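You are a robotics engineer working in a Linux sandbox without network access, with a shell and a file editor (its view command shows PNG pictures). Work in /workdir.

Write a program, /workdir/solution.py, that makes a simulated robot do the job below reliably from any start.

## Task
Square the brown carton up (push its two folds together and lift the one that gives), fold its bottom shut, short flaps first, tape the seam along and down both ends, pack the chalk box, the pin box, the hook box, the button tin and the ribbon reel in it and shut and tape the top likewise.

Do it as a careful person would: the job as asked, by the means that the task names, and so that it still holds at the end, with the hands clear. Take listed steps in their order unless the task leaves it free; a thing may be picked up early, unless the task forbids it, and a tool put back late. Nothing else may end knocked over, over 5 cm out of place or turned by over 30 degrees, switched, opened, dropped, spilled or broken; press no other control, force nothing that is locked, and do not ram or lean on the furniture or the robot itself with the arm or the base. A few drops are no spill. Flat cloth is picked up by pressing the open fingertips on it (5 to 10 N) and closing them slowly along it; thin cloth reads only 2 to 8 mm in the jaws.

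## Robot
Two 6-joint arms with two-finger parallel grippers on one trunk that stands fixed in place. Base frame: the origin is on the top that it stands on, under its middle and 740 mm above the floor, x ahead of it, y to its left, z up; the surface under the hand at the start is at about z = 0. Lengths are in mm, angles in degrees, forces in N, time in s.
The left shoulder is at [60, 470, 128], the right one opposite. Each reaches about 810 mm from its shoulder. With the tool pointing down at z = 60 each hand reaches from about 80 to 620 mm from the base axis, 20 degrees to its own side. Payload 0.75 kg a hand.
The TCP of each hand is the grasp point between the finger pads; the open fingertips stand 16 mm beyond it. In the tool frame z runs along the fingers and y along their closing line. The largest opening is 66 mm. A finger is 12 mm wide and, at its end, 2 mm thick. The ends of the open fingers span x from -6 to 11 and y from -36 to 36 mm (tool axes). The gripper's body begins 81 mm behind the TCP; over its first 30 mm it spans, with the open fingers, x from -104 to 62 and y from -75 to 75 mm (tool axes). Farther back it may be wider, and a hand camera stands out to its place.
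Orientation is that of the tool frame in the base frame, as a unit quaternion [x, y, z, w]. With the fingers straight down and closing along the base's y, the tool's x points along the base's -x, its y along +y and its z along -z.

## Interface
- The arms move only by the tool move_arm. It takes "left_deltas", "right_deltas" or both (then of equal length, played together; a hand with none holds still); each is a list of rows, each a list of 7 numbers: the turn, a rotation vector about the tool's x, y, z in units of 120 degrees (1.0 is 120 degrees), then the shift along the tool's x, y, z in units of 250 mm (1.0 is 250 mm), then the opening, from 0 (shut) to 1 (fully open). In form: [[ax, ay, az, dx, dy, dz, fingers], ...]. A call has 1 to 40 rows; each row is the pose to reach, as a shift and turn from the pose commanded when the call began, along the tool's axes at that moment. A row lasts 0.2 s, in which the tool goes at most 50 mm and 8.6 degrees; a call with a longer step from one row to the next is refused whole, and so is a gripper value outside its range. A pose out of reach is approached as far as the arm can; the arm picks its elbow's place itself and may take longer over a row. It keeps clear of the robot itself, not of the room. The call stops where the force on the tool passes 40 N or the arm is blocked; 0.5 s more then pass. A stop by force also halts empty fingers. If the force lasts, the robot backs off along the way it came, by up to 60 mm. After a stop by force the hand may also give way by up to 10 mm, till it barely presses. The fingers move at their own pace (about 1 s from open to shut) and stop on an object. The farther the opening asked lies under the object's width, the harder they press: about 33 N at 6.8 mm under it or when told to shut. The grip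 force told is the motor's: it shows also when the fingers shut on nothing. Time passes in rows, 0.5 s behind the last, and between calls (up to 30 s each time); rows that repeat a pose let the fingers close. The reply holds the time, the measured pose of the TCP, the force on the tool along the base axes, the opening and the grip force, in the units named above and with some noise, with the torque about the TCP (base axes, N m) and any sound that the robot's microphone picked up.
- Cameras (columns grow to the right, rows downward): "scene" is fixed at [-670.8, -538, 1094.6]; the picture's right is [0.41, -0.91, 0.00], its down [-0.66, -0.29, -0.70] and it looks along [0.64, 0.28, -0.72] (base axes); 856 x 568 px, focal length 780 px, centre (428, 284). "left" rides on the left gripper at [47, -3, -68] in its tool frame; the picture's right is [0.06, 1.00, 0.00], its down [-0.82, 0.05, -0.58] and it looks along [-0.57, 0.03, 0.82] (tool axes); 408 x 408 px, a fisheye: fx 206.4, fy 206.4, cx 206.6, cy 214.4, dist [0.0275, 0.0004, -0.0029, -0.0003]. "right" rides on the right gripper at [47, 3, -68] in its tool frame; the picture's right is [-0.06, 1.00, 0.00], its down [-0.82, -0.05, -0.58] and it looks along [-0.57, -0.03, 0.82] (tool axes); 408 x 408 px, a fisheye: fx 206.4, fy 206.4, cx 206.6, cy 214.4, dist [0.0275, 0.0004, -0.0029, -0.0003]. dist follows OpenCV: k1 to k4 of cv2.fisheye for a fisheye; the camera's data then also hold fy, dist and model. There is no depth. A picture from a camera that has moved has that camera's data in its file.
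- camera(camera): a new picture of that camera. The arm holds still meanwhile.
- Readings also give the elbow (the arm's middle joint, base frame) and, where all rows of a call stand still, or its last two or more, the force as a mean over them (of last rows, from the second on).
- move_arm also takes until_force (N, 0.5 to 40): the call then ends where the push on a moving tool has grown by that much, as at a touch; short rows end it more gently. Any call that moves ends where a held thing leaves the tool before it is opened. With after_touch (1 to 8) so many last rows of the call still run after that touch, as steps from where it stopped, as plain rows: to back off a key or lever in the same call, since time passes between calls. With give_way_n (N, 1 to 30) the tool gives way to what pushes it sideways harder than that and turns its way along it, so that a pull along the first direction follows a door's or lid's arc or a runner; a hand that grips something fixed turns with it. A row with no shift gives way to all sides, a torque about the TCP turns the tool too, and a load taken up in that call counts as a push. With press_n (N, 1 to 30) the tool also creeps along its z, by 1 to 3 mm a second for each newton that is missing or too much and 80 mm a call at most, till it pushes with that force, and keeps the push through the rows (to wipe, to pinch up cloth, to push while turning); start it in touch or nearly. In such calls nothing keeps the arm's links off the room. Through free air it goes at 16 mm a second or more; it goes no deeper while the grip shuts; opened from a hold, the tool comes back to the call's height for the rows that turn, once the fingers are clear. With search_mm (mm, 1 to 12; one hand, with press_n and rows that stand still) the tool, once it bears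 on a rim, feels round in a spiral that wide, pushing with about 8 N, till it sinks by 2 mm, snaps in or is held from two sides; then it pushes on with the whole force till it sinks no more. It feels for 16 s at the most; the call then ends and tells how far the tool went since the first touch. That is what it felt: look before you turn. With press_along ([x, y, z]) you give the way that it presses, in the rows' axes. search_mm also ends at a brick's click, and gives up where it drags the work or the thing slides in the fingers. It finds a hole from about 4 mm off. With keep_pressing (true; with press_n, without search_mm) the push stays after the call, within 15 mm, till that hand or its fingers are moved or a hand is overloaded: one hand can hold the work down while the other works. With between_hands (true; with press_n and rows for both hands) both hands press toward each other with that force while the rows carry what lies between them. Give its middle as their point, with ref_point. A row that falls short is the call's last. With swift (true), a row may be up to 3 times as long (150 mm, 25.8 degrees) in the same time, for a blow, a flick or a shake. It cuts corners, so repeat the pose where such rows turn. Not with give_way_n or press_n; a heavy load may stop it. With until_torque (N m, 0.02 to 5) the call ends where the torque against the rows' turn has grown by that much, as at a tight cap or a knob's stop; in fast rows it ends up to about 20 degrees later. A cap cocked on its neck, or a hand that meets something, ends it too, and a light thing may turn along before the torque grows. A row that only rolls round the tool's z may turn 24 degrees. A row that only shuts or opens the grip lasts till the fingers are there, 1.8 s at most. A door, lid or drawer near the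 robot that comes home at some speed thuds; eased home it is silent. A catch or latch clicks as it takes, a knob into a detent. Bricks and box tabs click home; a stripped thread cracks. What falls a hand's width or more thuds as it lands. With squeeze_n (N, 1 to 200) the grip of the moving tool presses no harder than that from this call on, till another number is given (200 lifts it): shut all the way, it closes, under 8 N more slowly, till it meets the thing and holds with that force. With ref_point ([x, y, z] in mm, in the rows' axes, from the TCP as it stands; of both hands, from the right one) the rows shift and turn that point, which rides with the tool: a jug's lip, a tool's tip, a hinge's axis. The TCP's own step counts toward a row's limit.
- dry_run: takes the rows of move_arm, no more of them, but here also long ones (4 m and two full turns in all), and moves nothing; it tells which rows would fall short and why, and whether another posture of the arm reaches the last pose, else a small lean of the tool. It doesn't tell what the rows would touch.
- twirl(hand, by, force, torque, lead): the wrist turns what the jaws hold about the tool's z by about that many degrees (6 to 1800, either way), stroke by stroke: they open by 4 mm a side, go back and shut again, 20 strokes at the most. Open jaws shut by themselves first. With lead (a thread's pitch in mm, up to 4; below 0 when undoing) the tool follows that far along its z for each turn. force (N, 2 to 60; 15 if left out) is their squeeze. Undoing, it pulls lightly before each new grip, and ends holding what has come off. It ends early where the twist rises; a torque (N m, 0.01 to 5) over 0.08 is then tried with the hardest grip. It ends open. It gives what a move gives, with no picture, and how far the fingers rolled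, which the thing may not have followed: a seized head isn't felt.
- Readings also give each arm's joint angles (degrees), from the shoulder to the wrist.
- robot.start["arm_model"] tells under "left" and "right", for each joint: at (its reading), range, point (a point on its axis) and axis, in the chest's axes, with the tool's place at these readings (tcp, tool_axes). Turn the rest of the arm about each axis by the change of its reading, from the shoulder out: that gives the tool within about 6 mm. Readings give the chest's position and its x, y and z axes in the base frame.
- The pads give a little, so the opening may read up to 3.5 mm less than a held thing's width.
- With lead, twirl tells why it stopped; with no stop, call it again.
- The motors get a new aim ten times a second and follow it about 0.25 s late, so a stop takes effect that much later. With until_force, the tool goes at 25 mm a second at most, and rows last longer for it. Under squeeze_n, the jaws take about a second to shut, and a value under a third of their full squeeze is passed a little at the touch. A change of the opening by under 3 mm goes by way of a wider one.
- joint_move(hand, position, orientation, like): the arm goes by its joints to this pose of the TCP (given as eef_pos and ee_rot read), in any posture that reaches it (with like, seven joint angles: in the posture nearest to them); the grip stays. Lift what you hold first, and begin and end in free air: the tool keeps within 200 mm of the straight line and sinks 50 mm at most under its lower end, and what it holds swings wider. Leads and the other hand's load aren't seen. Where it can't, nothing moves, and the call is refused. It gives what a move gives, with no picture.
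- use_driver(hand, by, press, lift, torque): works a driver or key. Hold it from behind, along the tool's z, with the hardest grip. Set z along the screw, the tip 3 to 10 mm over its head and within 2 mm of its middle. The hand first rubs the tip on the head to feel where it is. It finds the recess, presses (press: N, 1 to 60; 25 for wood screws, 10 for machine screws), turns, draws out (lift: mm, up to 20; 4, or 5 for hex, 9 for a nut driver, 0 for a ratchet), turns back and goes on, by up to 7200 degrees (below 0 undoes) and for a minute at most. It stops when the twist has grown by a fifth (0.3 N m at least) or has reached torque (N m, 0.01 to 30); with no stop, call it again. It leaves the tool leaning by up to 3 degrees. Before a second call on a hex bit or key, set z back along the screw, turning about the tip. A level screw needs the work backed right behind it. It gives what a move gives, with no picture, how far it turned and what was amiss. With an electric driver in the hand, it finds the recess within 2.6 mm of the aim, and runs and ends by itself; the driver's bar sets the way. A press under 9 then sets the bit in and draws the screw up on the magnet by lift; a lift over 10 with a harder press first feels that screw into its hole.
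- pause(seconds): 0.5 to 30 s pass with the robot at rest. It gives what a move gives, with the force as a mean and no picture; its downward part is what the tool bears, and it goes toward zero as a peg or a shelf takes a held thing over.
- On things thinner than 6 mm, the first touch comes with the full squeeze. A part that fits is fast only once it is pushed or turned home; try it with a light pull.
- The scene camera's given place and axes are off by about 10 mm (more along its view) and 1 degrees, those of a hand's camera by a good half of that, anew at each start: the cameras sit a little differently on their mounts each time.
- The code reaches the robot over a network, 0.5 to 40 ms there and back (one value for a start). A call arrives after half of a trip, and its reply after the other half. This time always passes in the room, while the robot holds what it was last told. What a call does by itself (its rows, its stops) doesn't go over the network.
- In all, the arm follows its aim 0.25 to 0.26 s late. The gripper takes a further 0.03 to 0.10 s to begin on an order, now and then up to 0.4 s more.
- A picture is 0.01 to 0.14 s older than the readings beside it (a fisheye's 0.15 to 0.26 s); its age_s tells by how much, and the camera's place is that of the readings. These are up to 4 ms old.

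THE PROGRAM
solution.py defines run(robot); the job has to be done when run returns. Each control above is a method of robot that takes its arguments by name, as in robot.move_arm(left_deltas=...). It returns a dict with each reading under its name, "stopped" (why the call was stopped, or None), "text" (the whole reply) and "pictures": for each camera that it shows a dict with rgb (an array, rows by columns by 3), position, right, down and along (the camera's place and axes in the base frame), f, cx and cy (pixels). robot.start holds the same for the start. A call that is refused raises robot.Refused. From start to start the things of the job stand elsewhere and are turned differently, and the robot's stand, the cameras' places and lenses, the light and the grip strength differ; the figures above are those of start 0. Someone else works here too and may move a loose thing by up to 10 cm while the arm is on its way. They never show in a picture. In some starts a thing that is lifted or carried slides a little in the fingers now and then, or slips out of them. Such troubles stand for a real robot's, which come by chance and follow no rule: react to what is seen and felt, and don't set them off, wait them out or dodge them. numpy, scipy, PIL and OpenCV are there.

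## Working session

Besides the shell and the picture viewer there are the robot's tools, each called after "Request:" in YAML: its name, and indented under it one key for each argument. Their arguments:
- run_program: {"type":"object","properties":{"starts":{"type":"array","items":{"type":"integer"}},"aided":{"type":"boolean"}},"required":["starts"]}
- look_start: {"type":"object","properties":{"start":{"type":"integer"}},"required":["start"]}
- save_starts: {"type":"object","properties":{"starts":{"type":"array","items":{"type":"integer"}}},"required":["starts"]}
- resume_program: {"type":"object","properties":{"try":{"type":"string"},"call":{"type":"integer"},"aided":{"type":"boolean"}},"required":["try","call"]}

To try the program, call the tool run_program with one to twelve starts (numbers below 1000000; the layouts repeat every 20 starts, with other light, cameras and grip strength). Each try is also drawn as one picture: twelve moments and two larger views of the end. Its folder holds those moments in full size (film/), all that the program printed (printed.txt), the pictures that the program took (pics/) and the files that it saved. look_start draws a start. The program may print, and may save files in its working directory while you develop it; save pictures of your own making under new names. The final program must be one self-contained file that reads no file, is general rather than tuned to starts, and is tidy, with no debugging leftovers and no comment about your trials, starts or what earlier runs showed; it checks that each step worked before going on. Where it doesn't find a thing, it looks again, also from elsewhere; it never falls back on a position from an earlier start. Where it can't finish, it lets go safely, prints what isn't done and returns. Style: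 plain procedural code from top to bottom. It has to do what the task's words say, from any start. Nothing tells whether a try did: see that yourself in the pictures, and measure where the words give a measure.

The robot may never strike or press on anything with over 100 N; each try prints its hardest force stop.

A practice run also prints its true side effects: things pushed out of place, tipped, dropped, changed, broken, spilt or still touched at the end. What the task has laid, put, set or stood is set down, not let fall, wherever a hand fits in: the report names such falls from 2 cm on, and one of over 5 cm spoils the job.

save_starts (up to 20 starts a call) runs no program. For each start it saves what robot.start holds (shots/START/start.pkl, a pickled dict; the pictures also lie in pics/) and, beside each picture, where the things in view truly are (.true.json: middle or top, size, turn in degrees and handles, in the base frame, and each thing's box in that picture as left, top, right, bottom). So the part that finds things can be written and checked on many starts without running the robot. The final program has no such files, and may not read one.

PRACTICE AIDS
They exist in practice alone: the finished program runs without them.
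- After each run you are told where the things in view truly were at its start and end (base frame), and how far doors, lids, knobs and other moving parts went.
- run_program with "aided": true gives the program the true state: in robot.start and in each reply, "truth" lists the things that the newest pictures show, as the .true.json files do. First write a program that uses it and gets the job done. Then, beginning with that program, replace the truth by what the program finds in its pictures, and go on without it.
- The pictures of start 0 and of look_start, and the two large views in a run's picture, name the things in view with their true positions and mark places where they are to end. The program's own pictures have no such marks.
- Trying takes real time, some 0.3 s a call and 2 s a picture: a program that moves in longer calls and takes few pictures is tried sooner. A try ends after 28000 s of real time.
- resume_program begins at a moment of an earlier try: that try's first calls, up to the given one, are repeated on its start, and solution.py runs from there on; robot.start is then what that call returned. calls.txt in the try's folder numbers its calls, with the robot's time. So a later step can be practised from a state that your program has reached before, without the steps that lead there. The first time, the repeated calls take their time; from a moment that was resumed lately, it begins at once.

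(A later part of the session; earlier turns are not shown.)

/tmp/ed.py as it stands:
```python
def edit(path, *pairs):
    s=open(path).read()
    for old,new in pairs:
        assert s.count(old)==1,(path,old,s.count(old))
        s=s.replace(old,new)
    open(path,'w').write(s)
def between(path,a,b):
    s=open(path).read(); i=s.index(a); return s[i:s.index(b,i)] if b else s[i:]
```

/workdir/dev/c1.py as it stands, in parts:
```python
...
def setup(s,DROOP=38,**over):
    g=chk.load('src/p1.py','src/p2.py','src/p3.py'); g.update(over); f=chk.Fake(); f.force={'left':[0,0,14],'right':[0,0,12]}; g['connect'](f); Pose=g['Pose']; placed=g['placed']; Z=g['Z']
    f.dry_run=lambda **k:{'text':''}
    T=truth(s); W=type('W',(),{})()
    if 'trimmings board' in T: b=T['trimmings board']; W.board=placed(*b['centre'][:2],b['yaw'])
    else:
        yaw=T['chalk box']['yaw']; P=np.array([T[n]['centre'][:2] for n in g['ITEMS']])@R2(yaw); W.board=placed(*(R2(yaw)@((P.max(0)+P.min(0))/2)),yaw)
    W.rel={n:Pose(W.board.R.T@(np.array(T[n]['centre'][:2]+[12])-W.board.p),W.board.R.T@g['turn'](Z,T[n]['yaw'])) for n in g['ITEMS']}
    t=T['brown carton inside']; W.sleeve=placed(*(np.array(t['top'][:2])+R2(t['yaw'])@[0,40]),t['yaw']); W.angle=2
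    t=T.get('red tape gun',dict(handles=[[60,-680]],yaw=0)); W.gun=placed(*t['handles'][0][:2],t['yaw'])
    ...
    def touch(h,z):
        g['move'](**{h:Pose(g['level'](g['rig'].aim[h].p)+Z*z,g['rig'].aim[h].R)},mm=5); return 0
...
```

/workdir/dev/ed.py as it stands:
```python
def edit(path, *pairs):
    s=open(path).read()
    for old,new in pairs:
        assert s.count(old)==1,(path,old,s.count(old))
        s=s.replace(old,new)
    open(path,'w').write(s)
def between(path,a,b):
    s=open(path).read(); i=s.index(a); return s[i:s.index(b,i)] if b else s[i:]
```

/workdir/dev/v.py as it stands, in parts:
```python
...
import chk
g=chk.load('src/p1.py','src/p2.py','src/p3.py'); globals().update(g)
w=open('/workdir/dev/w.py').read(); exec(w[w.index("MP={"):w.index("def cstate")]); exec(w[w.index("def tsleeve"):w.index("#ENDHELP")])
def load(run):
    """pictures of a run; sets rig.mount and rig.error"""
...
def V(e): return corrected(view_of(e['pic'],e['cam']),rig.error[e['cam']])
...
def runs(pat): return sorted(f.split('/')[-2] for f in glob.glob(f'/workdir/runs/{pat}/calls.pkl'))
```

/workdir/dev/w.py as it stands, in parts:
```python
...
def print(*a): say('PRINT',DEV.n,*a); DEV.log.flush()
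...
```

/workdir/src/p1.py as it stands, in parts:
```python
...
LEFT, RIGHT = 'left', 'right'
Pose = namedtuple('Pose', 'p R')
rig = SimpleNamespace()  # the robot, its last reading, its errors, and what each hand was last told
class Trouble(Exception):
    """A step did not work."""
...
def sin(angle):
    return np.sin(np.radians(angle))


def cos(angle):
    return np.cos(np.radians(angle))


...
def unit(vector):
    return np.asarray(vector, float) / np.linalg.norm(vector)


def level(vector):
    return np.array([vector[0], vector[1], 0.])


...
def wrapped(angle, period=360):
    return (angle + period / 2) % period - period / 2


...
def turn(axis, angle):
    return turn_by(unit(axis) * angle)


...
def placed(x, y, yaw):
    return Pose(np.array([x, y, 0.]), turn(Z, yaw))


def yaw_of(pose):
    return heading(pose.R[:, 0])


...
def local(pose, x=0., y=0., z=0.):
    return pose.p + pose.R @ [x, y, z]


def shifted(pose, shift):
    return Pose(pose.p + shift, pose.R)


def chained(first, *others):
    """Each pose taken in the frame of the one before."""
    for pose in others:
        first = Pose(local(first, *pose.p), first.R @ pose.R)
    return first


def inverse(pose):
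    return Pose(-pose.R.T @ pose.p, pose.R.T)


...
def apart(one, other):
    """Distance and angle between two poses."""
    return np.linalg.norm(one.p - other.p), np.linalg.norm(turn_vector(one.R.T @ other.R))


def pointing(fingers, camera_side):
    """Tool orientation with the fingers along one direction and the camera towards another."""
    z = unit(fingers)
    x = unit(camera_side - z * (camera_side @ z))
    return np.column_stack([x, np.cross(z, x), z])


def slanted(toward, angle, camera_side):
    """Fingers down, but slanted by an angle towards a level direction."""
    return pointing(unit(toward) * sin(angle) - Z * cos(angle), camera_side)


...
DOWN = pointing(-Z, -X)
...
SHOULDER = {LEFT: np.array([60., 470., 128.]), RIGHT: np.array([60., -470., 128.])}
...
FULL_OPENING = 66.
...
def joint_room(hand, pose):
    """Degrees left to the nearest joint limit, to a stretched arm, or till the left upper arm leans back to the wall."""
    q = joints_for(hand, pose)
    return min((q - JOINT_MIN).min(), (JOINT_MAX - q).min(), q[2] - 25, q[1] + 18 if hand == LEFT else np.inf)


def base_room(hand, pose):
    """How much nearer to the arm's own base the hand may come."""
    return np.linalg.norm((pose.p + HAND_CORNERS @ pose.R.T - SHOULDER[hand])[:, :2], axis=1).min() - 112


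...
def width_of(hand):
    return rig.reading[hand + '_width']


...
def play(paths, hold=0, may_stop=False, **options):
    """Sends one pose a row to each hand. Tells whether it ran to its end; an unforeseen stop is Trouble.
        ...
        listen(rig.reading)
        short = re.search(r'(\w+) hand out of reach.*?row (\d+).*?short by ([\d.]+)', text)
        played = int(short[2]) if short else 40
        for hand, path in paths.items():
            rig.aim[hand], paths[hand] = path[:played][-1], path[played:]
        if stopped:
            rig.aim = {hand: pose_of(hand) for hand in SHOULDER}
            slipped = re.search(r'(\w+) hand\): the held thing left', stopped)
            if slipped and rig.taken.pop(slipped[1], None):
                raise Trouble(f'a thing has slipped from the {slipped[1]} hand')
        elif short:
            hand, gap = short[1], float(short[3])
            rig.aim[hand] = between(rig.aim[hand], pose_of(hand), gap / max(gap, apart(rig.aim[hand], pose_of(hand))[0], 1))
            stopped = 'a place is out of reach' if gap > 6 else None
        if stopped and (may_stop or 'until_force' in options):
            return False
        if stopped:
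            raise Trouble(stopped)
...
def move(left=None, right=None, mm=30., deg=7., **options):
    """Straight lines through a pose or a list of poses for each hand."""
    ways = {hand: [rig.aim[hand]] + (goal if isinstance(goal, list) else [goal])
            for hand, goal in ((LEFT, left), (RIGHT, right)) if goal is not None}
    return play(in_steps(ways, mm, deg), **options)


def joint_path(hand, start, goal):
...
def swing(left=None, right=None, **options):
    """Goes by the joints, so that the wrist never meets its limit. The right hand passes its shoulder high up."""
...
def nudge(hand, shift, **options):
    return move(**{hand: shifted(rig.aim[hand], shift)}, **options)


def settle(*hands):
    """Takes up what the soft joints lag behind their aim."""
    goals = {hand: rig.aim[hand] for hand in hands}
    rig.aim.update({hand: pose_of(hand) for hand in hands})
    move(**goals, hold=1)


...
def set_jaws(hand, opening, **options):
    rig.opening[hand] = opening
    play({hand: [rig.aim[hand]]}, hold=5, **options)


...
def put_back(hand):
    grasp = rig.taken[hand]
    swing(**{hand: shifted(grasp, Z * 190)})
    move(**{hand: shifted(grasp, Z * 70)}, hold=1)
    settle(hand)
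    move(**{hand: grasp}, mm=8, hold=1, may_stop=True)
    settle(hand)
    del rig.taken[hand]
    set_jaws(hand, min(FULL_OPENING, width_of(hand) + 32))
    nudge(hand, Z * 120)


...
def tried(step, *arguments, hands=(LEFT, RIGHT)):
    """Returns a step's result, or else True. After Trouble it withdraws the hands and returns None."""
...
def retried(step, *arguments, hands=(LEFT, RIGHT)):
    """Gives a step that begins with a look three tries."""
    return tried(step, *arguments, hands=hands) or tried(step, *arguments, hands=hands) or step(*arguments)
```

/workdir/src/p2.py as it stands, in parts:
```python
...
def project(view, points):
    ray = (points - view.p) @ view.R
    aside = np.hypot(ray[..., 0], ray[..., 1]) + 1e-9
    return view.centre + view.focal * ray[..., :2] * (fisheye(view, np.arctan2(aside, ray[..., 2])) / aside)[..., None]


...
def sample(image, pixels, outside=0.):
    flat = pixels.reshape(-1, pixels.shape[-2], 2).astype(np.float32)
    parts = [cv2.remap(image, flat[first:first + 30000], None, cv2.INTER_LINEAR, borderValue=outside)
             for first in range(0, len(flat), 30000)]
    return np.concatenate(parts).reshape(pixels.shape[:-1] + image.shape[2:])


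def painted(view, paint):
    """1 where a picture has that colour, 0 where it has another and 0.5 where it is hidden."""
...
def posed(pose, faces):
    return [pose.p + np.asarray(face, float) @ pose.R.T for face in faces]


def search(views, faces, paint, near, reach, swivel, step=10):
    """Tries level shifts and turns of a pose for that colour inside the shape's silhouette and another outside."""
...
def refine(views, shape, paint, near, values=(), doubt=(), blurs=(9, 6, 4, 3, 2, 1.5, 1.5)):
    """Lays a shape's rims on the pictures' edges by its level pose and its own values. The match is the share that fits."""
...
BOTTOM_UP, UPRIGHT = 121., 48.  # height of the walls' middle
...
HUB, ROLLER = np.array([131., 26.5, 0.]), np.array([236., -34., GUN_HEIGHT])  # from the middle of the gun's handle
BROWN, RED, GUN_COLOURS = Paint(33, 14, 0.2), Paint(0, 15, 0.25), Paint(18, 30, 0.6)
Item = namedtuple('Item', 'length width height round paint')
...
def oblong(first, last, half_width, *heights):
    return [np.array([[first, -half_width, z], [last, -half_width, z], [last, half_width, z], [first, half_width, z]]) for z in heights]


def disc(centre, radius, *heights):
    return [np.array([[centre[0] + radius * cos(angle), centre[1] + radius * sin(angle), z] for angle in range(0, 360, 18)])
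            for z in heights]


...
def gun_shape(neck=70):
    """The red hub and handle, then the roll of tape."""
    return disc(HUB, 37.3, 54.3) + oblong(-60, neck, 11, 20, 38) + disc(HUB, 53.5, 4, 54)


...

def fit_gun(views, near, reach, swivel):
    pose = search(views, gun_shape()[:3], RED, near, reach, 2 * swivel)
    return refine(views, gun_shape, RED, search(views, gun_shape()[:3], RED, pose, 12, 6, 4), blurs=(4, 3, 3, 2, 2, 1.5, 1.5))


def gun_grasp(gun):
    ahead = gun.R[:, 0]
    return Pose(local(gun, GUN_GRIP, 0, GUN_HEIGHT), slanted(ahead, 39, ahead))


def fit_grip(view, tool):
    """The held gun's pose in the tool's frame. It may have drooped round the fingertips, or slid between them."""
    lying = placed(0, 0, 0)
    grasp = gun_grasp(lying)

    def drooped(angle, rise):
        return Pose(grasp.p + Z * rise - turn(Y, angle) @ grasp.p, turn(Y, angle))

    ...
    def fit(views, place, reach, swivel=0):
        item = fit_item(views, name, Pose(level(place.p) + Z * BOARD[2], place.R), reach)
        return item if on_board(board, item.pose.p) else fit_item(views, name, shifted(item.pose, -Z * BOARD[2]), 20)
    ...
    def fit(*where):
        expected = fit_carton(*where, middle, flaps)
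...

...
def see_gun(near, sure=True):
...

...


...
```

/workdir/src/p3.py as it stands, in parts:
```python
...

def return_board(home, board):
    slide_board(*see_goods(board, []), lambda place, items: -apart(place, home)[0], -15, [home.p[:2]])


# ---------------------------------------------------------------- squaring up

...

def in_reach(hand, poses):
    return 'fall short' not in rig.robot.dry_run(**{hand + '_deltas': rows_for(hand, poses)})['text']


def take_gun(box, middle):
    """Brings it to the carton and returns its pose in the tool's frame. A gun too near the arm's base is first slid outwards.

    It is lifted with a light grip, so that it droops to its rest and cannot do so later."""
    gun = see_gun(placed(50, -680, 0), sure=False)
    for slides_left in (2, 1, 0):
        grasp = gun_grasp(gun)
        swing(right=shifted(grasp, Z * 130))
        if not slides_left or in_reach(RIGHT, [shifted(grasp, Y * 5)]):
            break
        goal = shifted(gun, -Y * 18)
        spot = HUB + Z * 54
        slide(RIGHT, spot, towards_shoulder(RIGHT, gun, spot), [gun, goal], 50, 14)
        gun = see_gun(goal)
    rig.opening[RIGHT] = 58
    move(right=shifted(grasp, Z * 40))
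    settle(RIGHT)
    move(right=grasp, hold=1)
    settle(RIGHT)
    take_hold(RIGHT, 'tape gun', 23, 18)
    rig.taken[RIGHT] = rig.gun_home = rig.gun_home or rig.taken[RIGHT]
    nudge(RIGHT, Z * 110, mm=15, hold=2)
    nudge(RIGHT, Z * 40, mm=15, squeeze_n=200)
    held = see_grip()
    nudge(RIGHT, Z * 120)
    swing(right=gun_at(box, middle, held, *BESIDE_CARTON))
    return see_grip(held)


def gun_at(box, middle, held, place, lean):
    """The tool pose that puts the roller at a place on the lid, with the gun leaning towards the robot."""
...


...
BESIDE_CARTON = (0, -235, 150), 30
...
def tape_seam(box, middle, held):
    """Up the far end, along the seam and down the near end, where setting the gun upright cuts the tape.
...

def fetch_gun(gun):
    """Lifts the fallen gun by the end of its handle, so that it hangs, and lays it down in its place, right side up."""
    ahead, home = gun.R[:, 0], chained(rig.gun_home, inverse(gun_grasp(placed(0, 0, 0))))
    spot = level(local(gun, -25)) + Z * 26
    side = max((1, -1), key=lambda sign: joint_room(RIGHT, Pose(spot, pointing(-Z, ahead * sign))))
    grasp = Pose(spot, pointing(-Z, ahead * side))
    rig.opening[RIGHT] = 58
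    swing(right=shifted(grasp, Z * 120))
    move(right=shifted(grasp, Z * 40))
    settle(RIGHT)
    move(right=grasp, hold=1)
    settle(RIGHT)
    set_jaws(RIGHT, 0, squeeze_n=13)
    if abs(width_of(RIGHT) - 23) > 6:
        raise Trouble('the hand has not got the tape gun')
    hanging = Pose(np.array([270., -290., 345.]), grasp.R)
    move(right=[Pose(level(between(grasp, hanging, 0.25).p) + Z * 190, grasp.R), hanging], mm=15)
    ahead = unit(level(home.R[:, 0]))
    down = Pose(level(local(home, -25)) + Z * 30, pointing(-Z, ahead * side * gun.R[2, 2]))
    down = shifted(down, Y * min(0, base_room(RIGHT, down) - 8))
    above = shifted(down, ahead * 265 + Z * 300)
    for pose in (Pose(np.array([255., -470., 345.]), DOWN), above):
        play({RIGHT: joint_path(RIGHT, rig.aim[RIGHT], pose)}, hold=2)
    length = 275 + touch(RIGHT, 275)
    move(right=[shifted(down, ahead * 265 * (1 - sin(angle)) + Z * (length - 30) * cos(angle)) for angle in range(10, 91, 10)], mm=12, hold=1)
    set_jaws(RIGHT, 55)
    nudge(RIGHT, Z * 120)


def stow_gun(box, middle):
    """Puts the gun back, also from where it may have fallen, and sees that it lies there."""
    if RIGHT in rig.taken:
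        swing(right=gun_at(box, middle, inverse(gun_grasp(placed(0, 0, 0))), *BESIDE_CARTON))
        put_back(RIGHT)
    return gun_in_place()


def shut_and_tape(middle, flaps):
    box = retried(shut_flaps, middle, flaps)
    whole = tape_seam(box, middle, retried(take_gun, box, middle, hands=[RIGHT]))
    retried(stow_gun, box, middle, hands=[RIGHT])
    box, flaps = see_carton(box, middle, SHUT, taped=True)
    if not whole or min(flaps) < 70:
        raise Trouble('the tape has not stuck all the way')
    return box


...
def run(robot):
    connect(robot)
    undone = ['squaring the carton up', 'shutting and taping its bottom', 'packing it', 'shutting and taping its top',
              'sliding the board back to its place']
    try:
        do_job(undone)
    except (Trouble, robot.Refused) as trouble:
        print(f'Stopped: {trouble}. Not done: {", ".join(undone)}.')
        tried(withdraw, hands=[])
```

View /tmp/s.png

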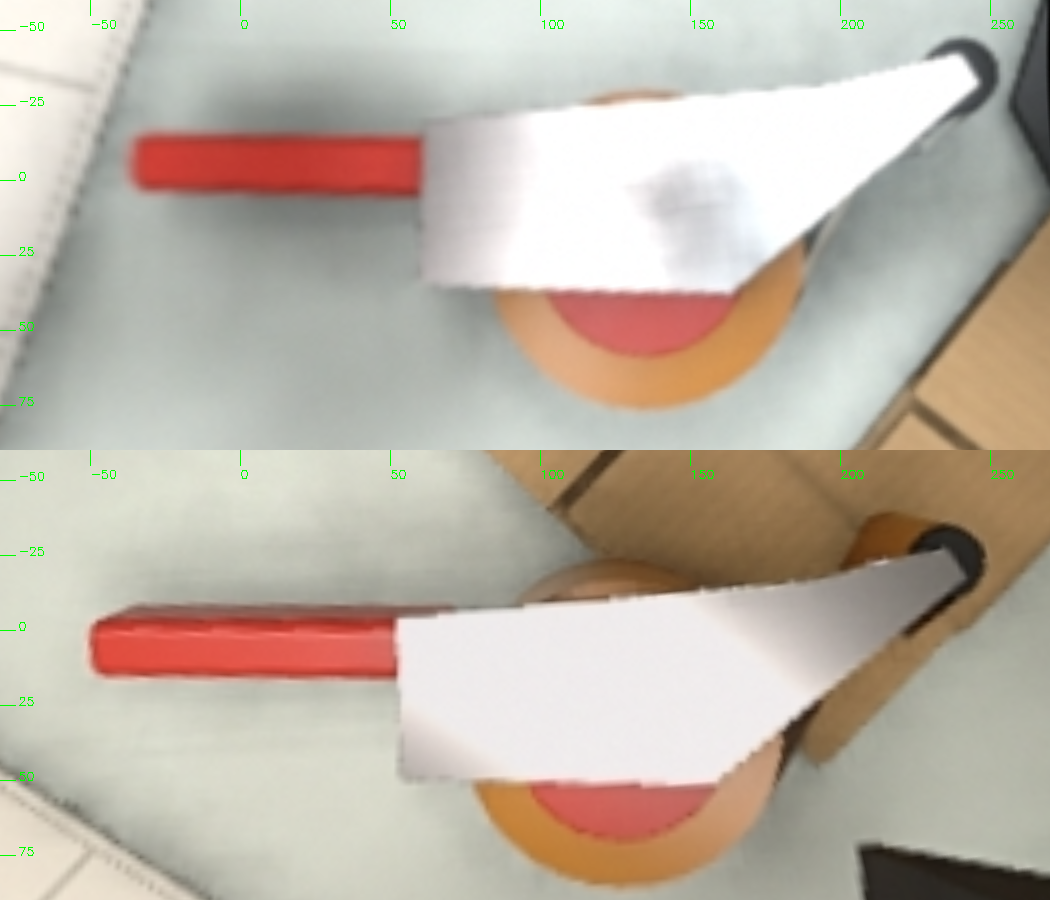

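```bash
cd /workdir; export OMP_NUM_THREADS=1; python3 - <<'E'
import sys; sys.path.insert(0,'dev')
from ed import *
edit('src/p2.py',
("""def gun_grasp(gun):""",'''def fit_fallen_gun(views, near, reach, swivel):
    """It may lie on either side. With its steel plate up, little but the handle is red."""
    near = placed(*near.p[:2], yaw_of(near))
    plate = np.array([[57., -14, 1], [240, -35, 1], [161, 42, 1], [57, 42, 1]])
    faces = [plate] + oblong(-60, 57, 11, 16, 40) + disc(HUB, 53.5, 4, 54)
    handle = search(views, oblong(-60, 57, 11, 34), RED, near, reach, 2 * swivel, 7)
    overturned = [Pose(handle.p + Z * 56, turn(Z, angle) @ handle.R @ turn(X, 180)) for angle in (0, 180)]
    return max([fit_gun(views, near, reach, swivel)] + [refine(views, lambda: faces, GUN_COLOURS, pose) for pose in overturned],
               key=lambda fit: fit.match)


def gun_grasp(gun):'''))
E
cat > /tmp/k.py <<'E'
import sys; sys.path.insert(0,'/workdir/dev')
from v import *
for run in runs('071*')[int(sys.argv[1])::2]:
    A=load(run); E=[e for e in A if e['label']=='' and e['cam']=='right']; t=E[1]['truth']['red tape gun']
    P=placed(*t['handles'][0][:2],t['yaw']); out=run[9:]+f" true {t['handles'][0]} {t['yaw']}:"
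    for e,near,reach,sw in ((E[0],placed(380,-220,0),150,90),(E[1],shifted(P,X*15),40,18),(E[2],shifted(P,-Y*15),40,18)):
        t0=time.time(); f=fit_fallen_gun([V(e)],near,reach,sw); d=(f.pose.p-P.p)@P.R
        out+=f" | {'F' if f.pose.R[2,2]<0 else 'N'} m{f.match:.2f} {d[0]:.0f},{d[1]:.0f},{wrapped(yaw_of(f.pose)-t['yaw']):.0f} {time.time()-t0:.0f}s"
    print(out)
E
(python3 /tmp/k.py 0 & python3 /tmp/k.py 1; wait)
```

```text
140 true [381.0, -129.0, 34.0] 177.0: | N m0.40 -5,4,2 4s | N m0.60 -5,6,0 0s | N m0.54 -6,6,0 0s
142 true [377.0, -111.0, 32.0] -124.0: | F m0.23 15,-7,-13 3s | F m0.21 15,-0,6 0s | F m0.36 16,5,0 0s
145 true [420.0, -250.0, 74.0] 175.0: | N m0.24 3,-9,162 3s | F m0.22 4,-7,158 0s | F m0.18 13,-20,-25 0s
149 true [224.0, -322.0, 43.0] 152.0: | N m0.36 3,-2,-2 3s | F m0.36 8,0,-1 0s | F m0.42 6,0,-1 0s
152 true [348.0, -343.0, 27.0] 126.0: | F m0.52 -2,-9,-1 3s | F m0.51 -1,-9,-1 0s | F m0.53 -4,-9,-1 0s
157 true [435.0, -187.0, 69.0] -148.0: | F m0.18 -12,4,159 3s | F m0.19 -9,3,156 0s | N m0.27 -27,-7,-12 0s
141 true [265.0, -305.0, 32.0] 146.0: | F m0.52 -10,-5,-0 4s | F m0.40 -8,-7,-2 0s | F m0.38 -10,-6,-2 0s
143 true [415.0, -49.0, 35.0] -145.0: | N m0.29 113,50,-78 3s | N m0.82 -6,-3,2 0s | N m0.65 -3,-5,3 0s
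147 true [411.0, -321.0, 21.0] -163.0: | F m0.36 2,2,0 3s | F m0.49 4,6,-1 0s | F m0.49 6,8,-2 0s
151 true [387.0, -120.0, 32.0] -133.0: | F m0.36 15,7,-0 3s | F m0.22 14,3,7 0s | F m0.32 16,6,-2 0s
155 true [433.0, -180.0, 138.0] -152.0: | F m0.40 103,36,175 3s | N m0.21 -25,16,-3 0s | N m0.27 -22,-8,0 0s
158 true [388.0, -328.0, 89.0] 162.0: | F m0.23 7,11,160 3s | F m0.19 -5,-11,-166 0s | F m0.48 8,-13,179 0s
```

```bash
cd /workdir; export OMP_NUM_THREADS=1; python3 - <<'E'
import sys; sys.path.insert(0,'dev')
from ed import *
edit('src/p2.py',
(between('src/p2.py',"def fit_fallen_gun","def gun_grasp"),'''def fit_fallen_gun(views, near, reach, swivel):
    """It may lie on either side. With its steel plate up, the plate hides all but the handle and one side of the roll."""
    near = placed(*near.p[:2], yaw_of(near))
    plate = np.array([[57., -14, 1], [240, -35, 1], [161, 42, 1], [57, 42, 1]])
    faces = [plate] + oblong(-60, 57, 11, 22, 46) + disc(HUB, 53.5, 4, 54)
    handle = search(views, oblong(-60, 57, 11, 34), RED, near, reach, 2 * swivel, 7)
    fits = [fit_gun(views, near, reach, swivel)]
    for angle in (0, 180):
        fit = refine(views, lambda: faces, GUN_COLOURS, Pose(handle.p + Z * 56, turn(Z, angle) @ handle.R @ turn(X, 180)))
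        roll, steel = (sample(painted(views[0], GUN_COLOURS._replace(saturation=0.35)), project(views[0], face)).mean()
                       for face in posed(fit.pose, disc(HUB + Y * 34, 12, 4) + disc(HUB - Y * 14, 18, 1)))
        fits.append(fit._replace(match=fit.match + 0.3 * (roll - 2 * steel) - 0.1))
    return max(fits, key=lambda fit: fit.match)


'''))
E
(python3 /tmp/k.py 0 & python3 /tmp/k.py 1; wait)
```

```text
140 true [381.0, -129.0, 34.0] 177.0: | N m0.40 -5,4,2 3s | N m0.60 -5,6,0 0s | N m0.54 -6,6,0 0s
142 true [377.0, -111.0, 32.0] -124.0: | N m0.17 -10,5,1 3s | N m0.19 -46,4,-15 0s | N m0.23 -16,5,-2 0s
145 true [420.0, -250.0, 74.0] 175.0: | N m0.24 3,-9,162 3s | F m0.21 12,-10,-28 0s | F m0.41 15,-17,-26 0s
149 true [224.0, -322.0, 43.0] 152.0: | N m0.36 3,-2,-2 3s | N m0.16 -55,2,-19 0s | N m0.25 -0,-0,-1 0s
152 true [348.0, -343.0, 27.0] 126.0: | F m0.72 -2,-9,-1 3s | F m0.71 -2,-10,-0 0s | F m0.73 -4,-10,-0 0s
157 true [435.0, -187.0, 69.0] -148.0: | N m0.15 -74,-4,-6 3s | N m0.15 -85,-3,-7 0s | N m0.27 -27,-7,-12 0s
141 true [265.0, -305.0, 32.0] 146.0: | F m0.72 -10,-4,-0 3s | F m0.61 -12,-8,-1 0s | F m0.68 -13,-7,-1 0s
143 true [415.0, -49.0, 35.0] -145.0: | N m0.29 113,50,-78 3s | N m0.82 -6,-3,2 0s | N m0.65 -3,-5,3 0s
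147 true [411.0, -321.0, 21.0] -163.0: | F m0.60 2,4,0 3s | F m0.71 4,6,-1 0s | F m0.69 5,6,-2 0s
151 true [387.0, -120.0, 32.0] -133.0: | N m0.29 -10,1,-10 4s | N m0.22 -45,6,-16 0s | N m0.21 -14,-3,-4 0s
155 true [433.0, -180.0, 138.0] -152.0: | N m0.29 -20,18,177 3s | F m0.27 5,-4,151 0s | N m0.27 -22,-8,0 0s
158 true [388.0, -328.0, 89.0] 162.0: | F m0.23 6,11,160 3s | N m0.17 -54,-4,-17 0s | N m0.13 -1,-33,12 0s
```

```bash
cd /workdir; export OMP_NUM_THREADS=1; python3 - <<'E'
import sys; sys.path.insert(0,'dev')
from ed import *
edit('src/p2.py',
(between('src/p2.py',"def fit_gun(","def gun_grasp"),'''def fit_gun(views, near, reach, swivel):
    """It should lie hub up. After a fall it may lie on its hub, with its steel plate hiding all of the roll but one side."""
    near = placed(*near.p[:2], yaw_of(near))
    pose = search(views, gun_shape()[:3], RED, near, reach, 2 * swivel)
    fits = [refine(views, gun_shape, RED, search(views, gun_shape()[:3], RED, pose, 12, 6, 4), blurs=(4, 3, 3, 2, 2, 1.5, 1.5))]
    if fits[0].match < 0.6:
        faces = [GUN_PLATE] + oblong(-60, 57, 11, 22, 46) + disc(HUB, 53.5, 4, 54)
        handle = search(views, oblong(-60, 57, 11, 34), RED, near, reach, 2 * swivel, 7)
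        for angle in (0, 180):
            fit = refine(views, lambda: faces, GUN_COLOURS, Pose(handle.p + Z * 56, turn(Z, angle) @ handle.R @ turn(X, 180)))
            roll, steel = (sample(painted(views[0], GUN_COLOURS._replace(saturation=0.35)), project(views[0], face)).mean()
                           for face in posed(fit.pose, disc(HUB + Y * 34, 12, 4) + disc(HUB - Y * 14, 18, 1)))
            fits.append(fit._replace(match=fit.match + 0.3 * (roll - 2 * steel) - 0.1))
    return max(fits, key=lambda fit: fit.match)


'''),
("BROWN, RED, GUN_COLOURS =","GUN_PLATE = np.array([[57., -14., 1.], [240., -35., 1.], [161., 42., 1.], [57., 42., 1.]])\nBROWN, RED, GUN_COLOURS ="))
edit('src/p3.py',
(between('src/p3.py',"def fetch_gun","def shut_and_tape"),''),
("""def in_reach(hand, poses):""",'''GUN_PLACES = [placed(50, -680, 0), placed(400, -200, -130), placed(250, -400, 0)]  # its own, then those under its way


def fetch_gun(gun):
    """Lifts the fallen gun by the end of its handle, so that it hangs, and lays it down in its place, hub up."""
    ahead, spot = gun.R[:, 0], level(local(gun, -25)) + Z * 26
    slant = 0.1 * np.clip((SHOULDER[RIGHT] - spot) @ ahead - 300, 0, 250)
    side = max((1, -1), key=lambda sign: joint_room(RIGHT, Pose(spot, slanted(-ahead, slant, ahead * sign))))
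    grasp = Pose(spot, slanted(-ahead, slant, ahead * side))
    rig.opening[RIGHT] = FULL_OPENING
    swing(right=shifted(grasp, Z * 120))
    move(right=shifted(grasp, Z * 40))
    settle(RIGHT)
    move(right=grasp, hold=1)
    settle(RIGHT)
    set_jaws(RIGHT, 0, squeeze_n=13)
    if abs(width_of(RIGHT) - 23) > 6:
        raise Trouble('the hand has not got the tape gun')
    hanging = Pose(np.array([270., -290., 345.]), pointing(-Z, ahead * side))
    halfway = between(grasp, hanging, 0.25)
    move(right=[Pose(level(halfway.p) + Z * 190, halfway.R), hanging], mm=15)
    home = chained(rig.gun_home, inverse(gun_grasp(placed(0, 0, 0))))
    ahead = unit(level(home.R[:, 0]))
    down = Pose(level(local(home, -25)) + Z * 30, pointing(-Z, ahead * side * gun.R[2, 2]))
    down = shifted(down, Y * min(0, base_room(RIGHT, down) - 8))
    for pose in (Pose(np.array([255., -470., 345.]), DOWN), shifted(down, ahead * 265 + Z * 300)):
        play({RIGHT: joint_path(RIGHT, rig.aim[RIGHT], pose)}, hold=2)
    rise = 245 + touch(RIGHT, 275)
    move(right=[shifted(down, ahead * 265 * (1 - sin(angle)) + Z * rise * cos(angle)) for angle in range(10, 91, 10)], mm=12, hold=1)
    set_jaws(RIGHT, 55)
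    nudge(RIGHT, Z * 120)


def gun_in_place():
    """Sees the gun lying in its place. If it has fallen elsewhere, or on its hub, it is fetched first."""
    for number, place in enumerate(GUN_PLACES):
        gun = tried(see_gun, place, False, hands=[RIGHT])
        if gun and number == 0 and gun.R[2, 2] > 0:
            return gun
        if gun and rig.gun_home:
            fetch_gun(gun)
            return see_gun(GUN_PLACES[0], sure=False)
    raise Trouble('the tape gun is not to be found')


def in_reach(hand, poses):'''),
("    gun = see_gun(placed(50, -680, 0), sure=False)\n","    gun = gun_in_place()\n"),
("""    retried(stow_gun, box, middle, hands=[RIGHT])
""","""    if not tried(stow_gun, box, middle, hands=[RIGHT]):
        tried(gun_in_place, hands=[RIGHT])
"""),
("def shut_and_tape(",'''def stow_gun(box, middle):
    swing(right=gun_at(box, middle, inverse(gun_grasp(placed(0, 0, 0))), *BESIDE_CARTON))
    put_back(RIGHT)


def shut_and_tape('''),
("""    return_board(home, board)
    undone.pop(0)
""","""    return_board(home, board)
    undone.pop(0)
    retried(gun_in_place, hands=[RIGHT])
    undone.pop(0)
"""),
("'sliding the board back to its place']","'sliding the board back to its place', 'putting the tape gun back']"))
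E
sed -i 's/fit_fallen_gun/fit_gun/' /tmp/k.py; (python3 /tmp/k.py 0 & python3 /tmp/k.py 1; wait) | grep -E '^(141|147|152|140|143)'; python3 dev/c1.py 7 53 | tail -5
python3 - <<'E'
import sys; sys.path.insert(0,'/workdir/dev')
from v import *
run='070_start145'; load(run); C=pickle.load(open(f'/workdir/runs/{run}/calls.pkl','rb'))
i=[k for k,c in enumerate(C) if c['label'].endswith('put_back')][0]
A=Pose(*C[i]['aim'][RIGHT]); B=gun_at(placed(204,-21,15),BOTTOM_UP,inverse(gun_grasp(placed(0,0,0))),*BESIDE_CARTON); print(A.p,B.p,apart(A,B),joint_room(RIGHT,B),joint_room(RIGHT,A))
E
```

```text
141 true [265.0, -305.0, 32.0] 146.0: | F m0.72 -10,-4,-0 4s | F m0.61 -12,-8,-1 0s | F m0.68 -13,-7,-1 0s
143 true [415.0, -49.0, 35.0] -145.0: | N m0.29 113,50,-78 3s | N m0.82 -6,-3,2 0s | N m0.65 -3,-5,3 0s
147 true [411.0, -321.0, 21.0] -163.0: | F m0.60 2,4,0 3s | F m0.71 4,6,-1 0s | F m0.69 5,6,-2 0s
140 true [381.0, -129.0, 34.0] 177.0: | N m0.40 -5,4,2 4s | N m0.60 -5,6,0 0s | N m0.54 -6,6,0 0s
152 true [348.0, -343.0, 27.0] 126.0: | F m0.72 -2,-9,-1 4s | F m0.71 -2,-10,-0 0s | F m0.73 -4,-10,-0 0s
see_gun^ 
take_gun^ q6 9 r#486[51, -656, 299]
tape_seam^ pole 9 l#489[123, -38, 90]; hh 17 l#507[115, -9, 125]
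slide_carton^ hh 18 l#549[188, 50, 70]
572 1139.8000000000002 4
[ 198.2 -251.9  496.3] [ 203.4 -264.4  498.1] (np.float64(13.728465835609285), np.float64(13.182576346493208)) 31.711882516163357 34.09010084673339
```

```bash
cd /workdir; export OMP_NUM_THREADS=1; python3 - <<'E'
import sys; sys.path.insert(0,'dev')
from ed import *
edit('src/p1.py',
("            if slipped and rig.taken.pop(slipped[1], None):\n","            if slipped and rig.taken.pop(slipped[1], None) and not may_stop:\n"),
("""    move(**{hand: grasp}, mm=8, hold=1, may_stop=True)
    settle(hand)
    del rig.taken[hand]
""","""    move(**{hand: grasp}, mm=8, hold=1, may_stop=True, squeeze_n=18)
    rig.taken.pop(hand, None)
    settle(hand)
"""))
edit('src/p3.py',
("""def stow_gun(box, middle):
    swing(right=gun_at(box, middle, inverse(gun_grasp(placed(0, 0, 0))), *BESIDE_CARTON))""","""def stow_gun(box, middle, held):
    swing(right=gun_at(box, middle, held, *BESIDE_CARTON))"""),
("""    whole = tape_seam(box, middle, retried(take_gun, box, middle, hands=[RIGHT]))
    if not tried(stow_gun, box, middle, hands=[RIGHT]):""","""    held = retried(take_gun, box, middle, hands=[RIGHT])
    whole = tape_seam(box, middle, held)
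    if not tried(stow_gun, box, middle, held, hands=[RIGHT]):"""))
E
python3 dev/c1.py 7 53 | tail -12; cp -r src dev/src_v9; dev/mk.sh
```

```text
place:ribbon reel reach -18 l#385[191, 9, 229]; q6 -8 l#386[203, 28, 237]
pick:pin box 
place:pin box reach 17 l#406[205, -40, 205]
fold_short_flaps^ 
bring_to_work^ 
fold_long_flaps^ leaf 10 r#458[243, -220, 89]
hold_long_flaps^ pole 10 l#474[123, -38, 95]
see_gun^ 
take_gun^ q6 9 r#486[51, -656, 299]
tape_seam^ pole 9 l#489[123, -38, 90]; hh 17 l#507[115, -9, 125]
slide_carton^ hh 18 l#549[188, 50, 70]
572 1137.8000000000002 4
built
```

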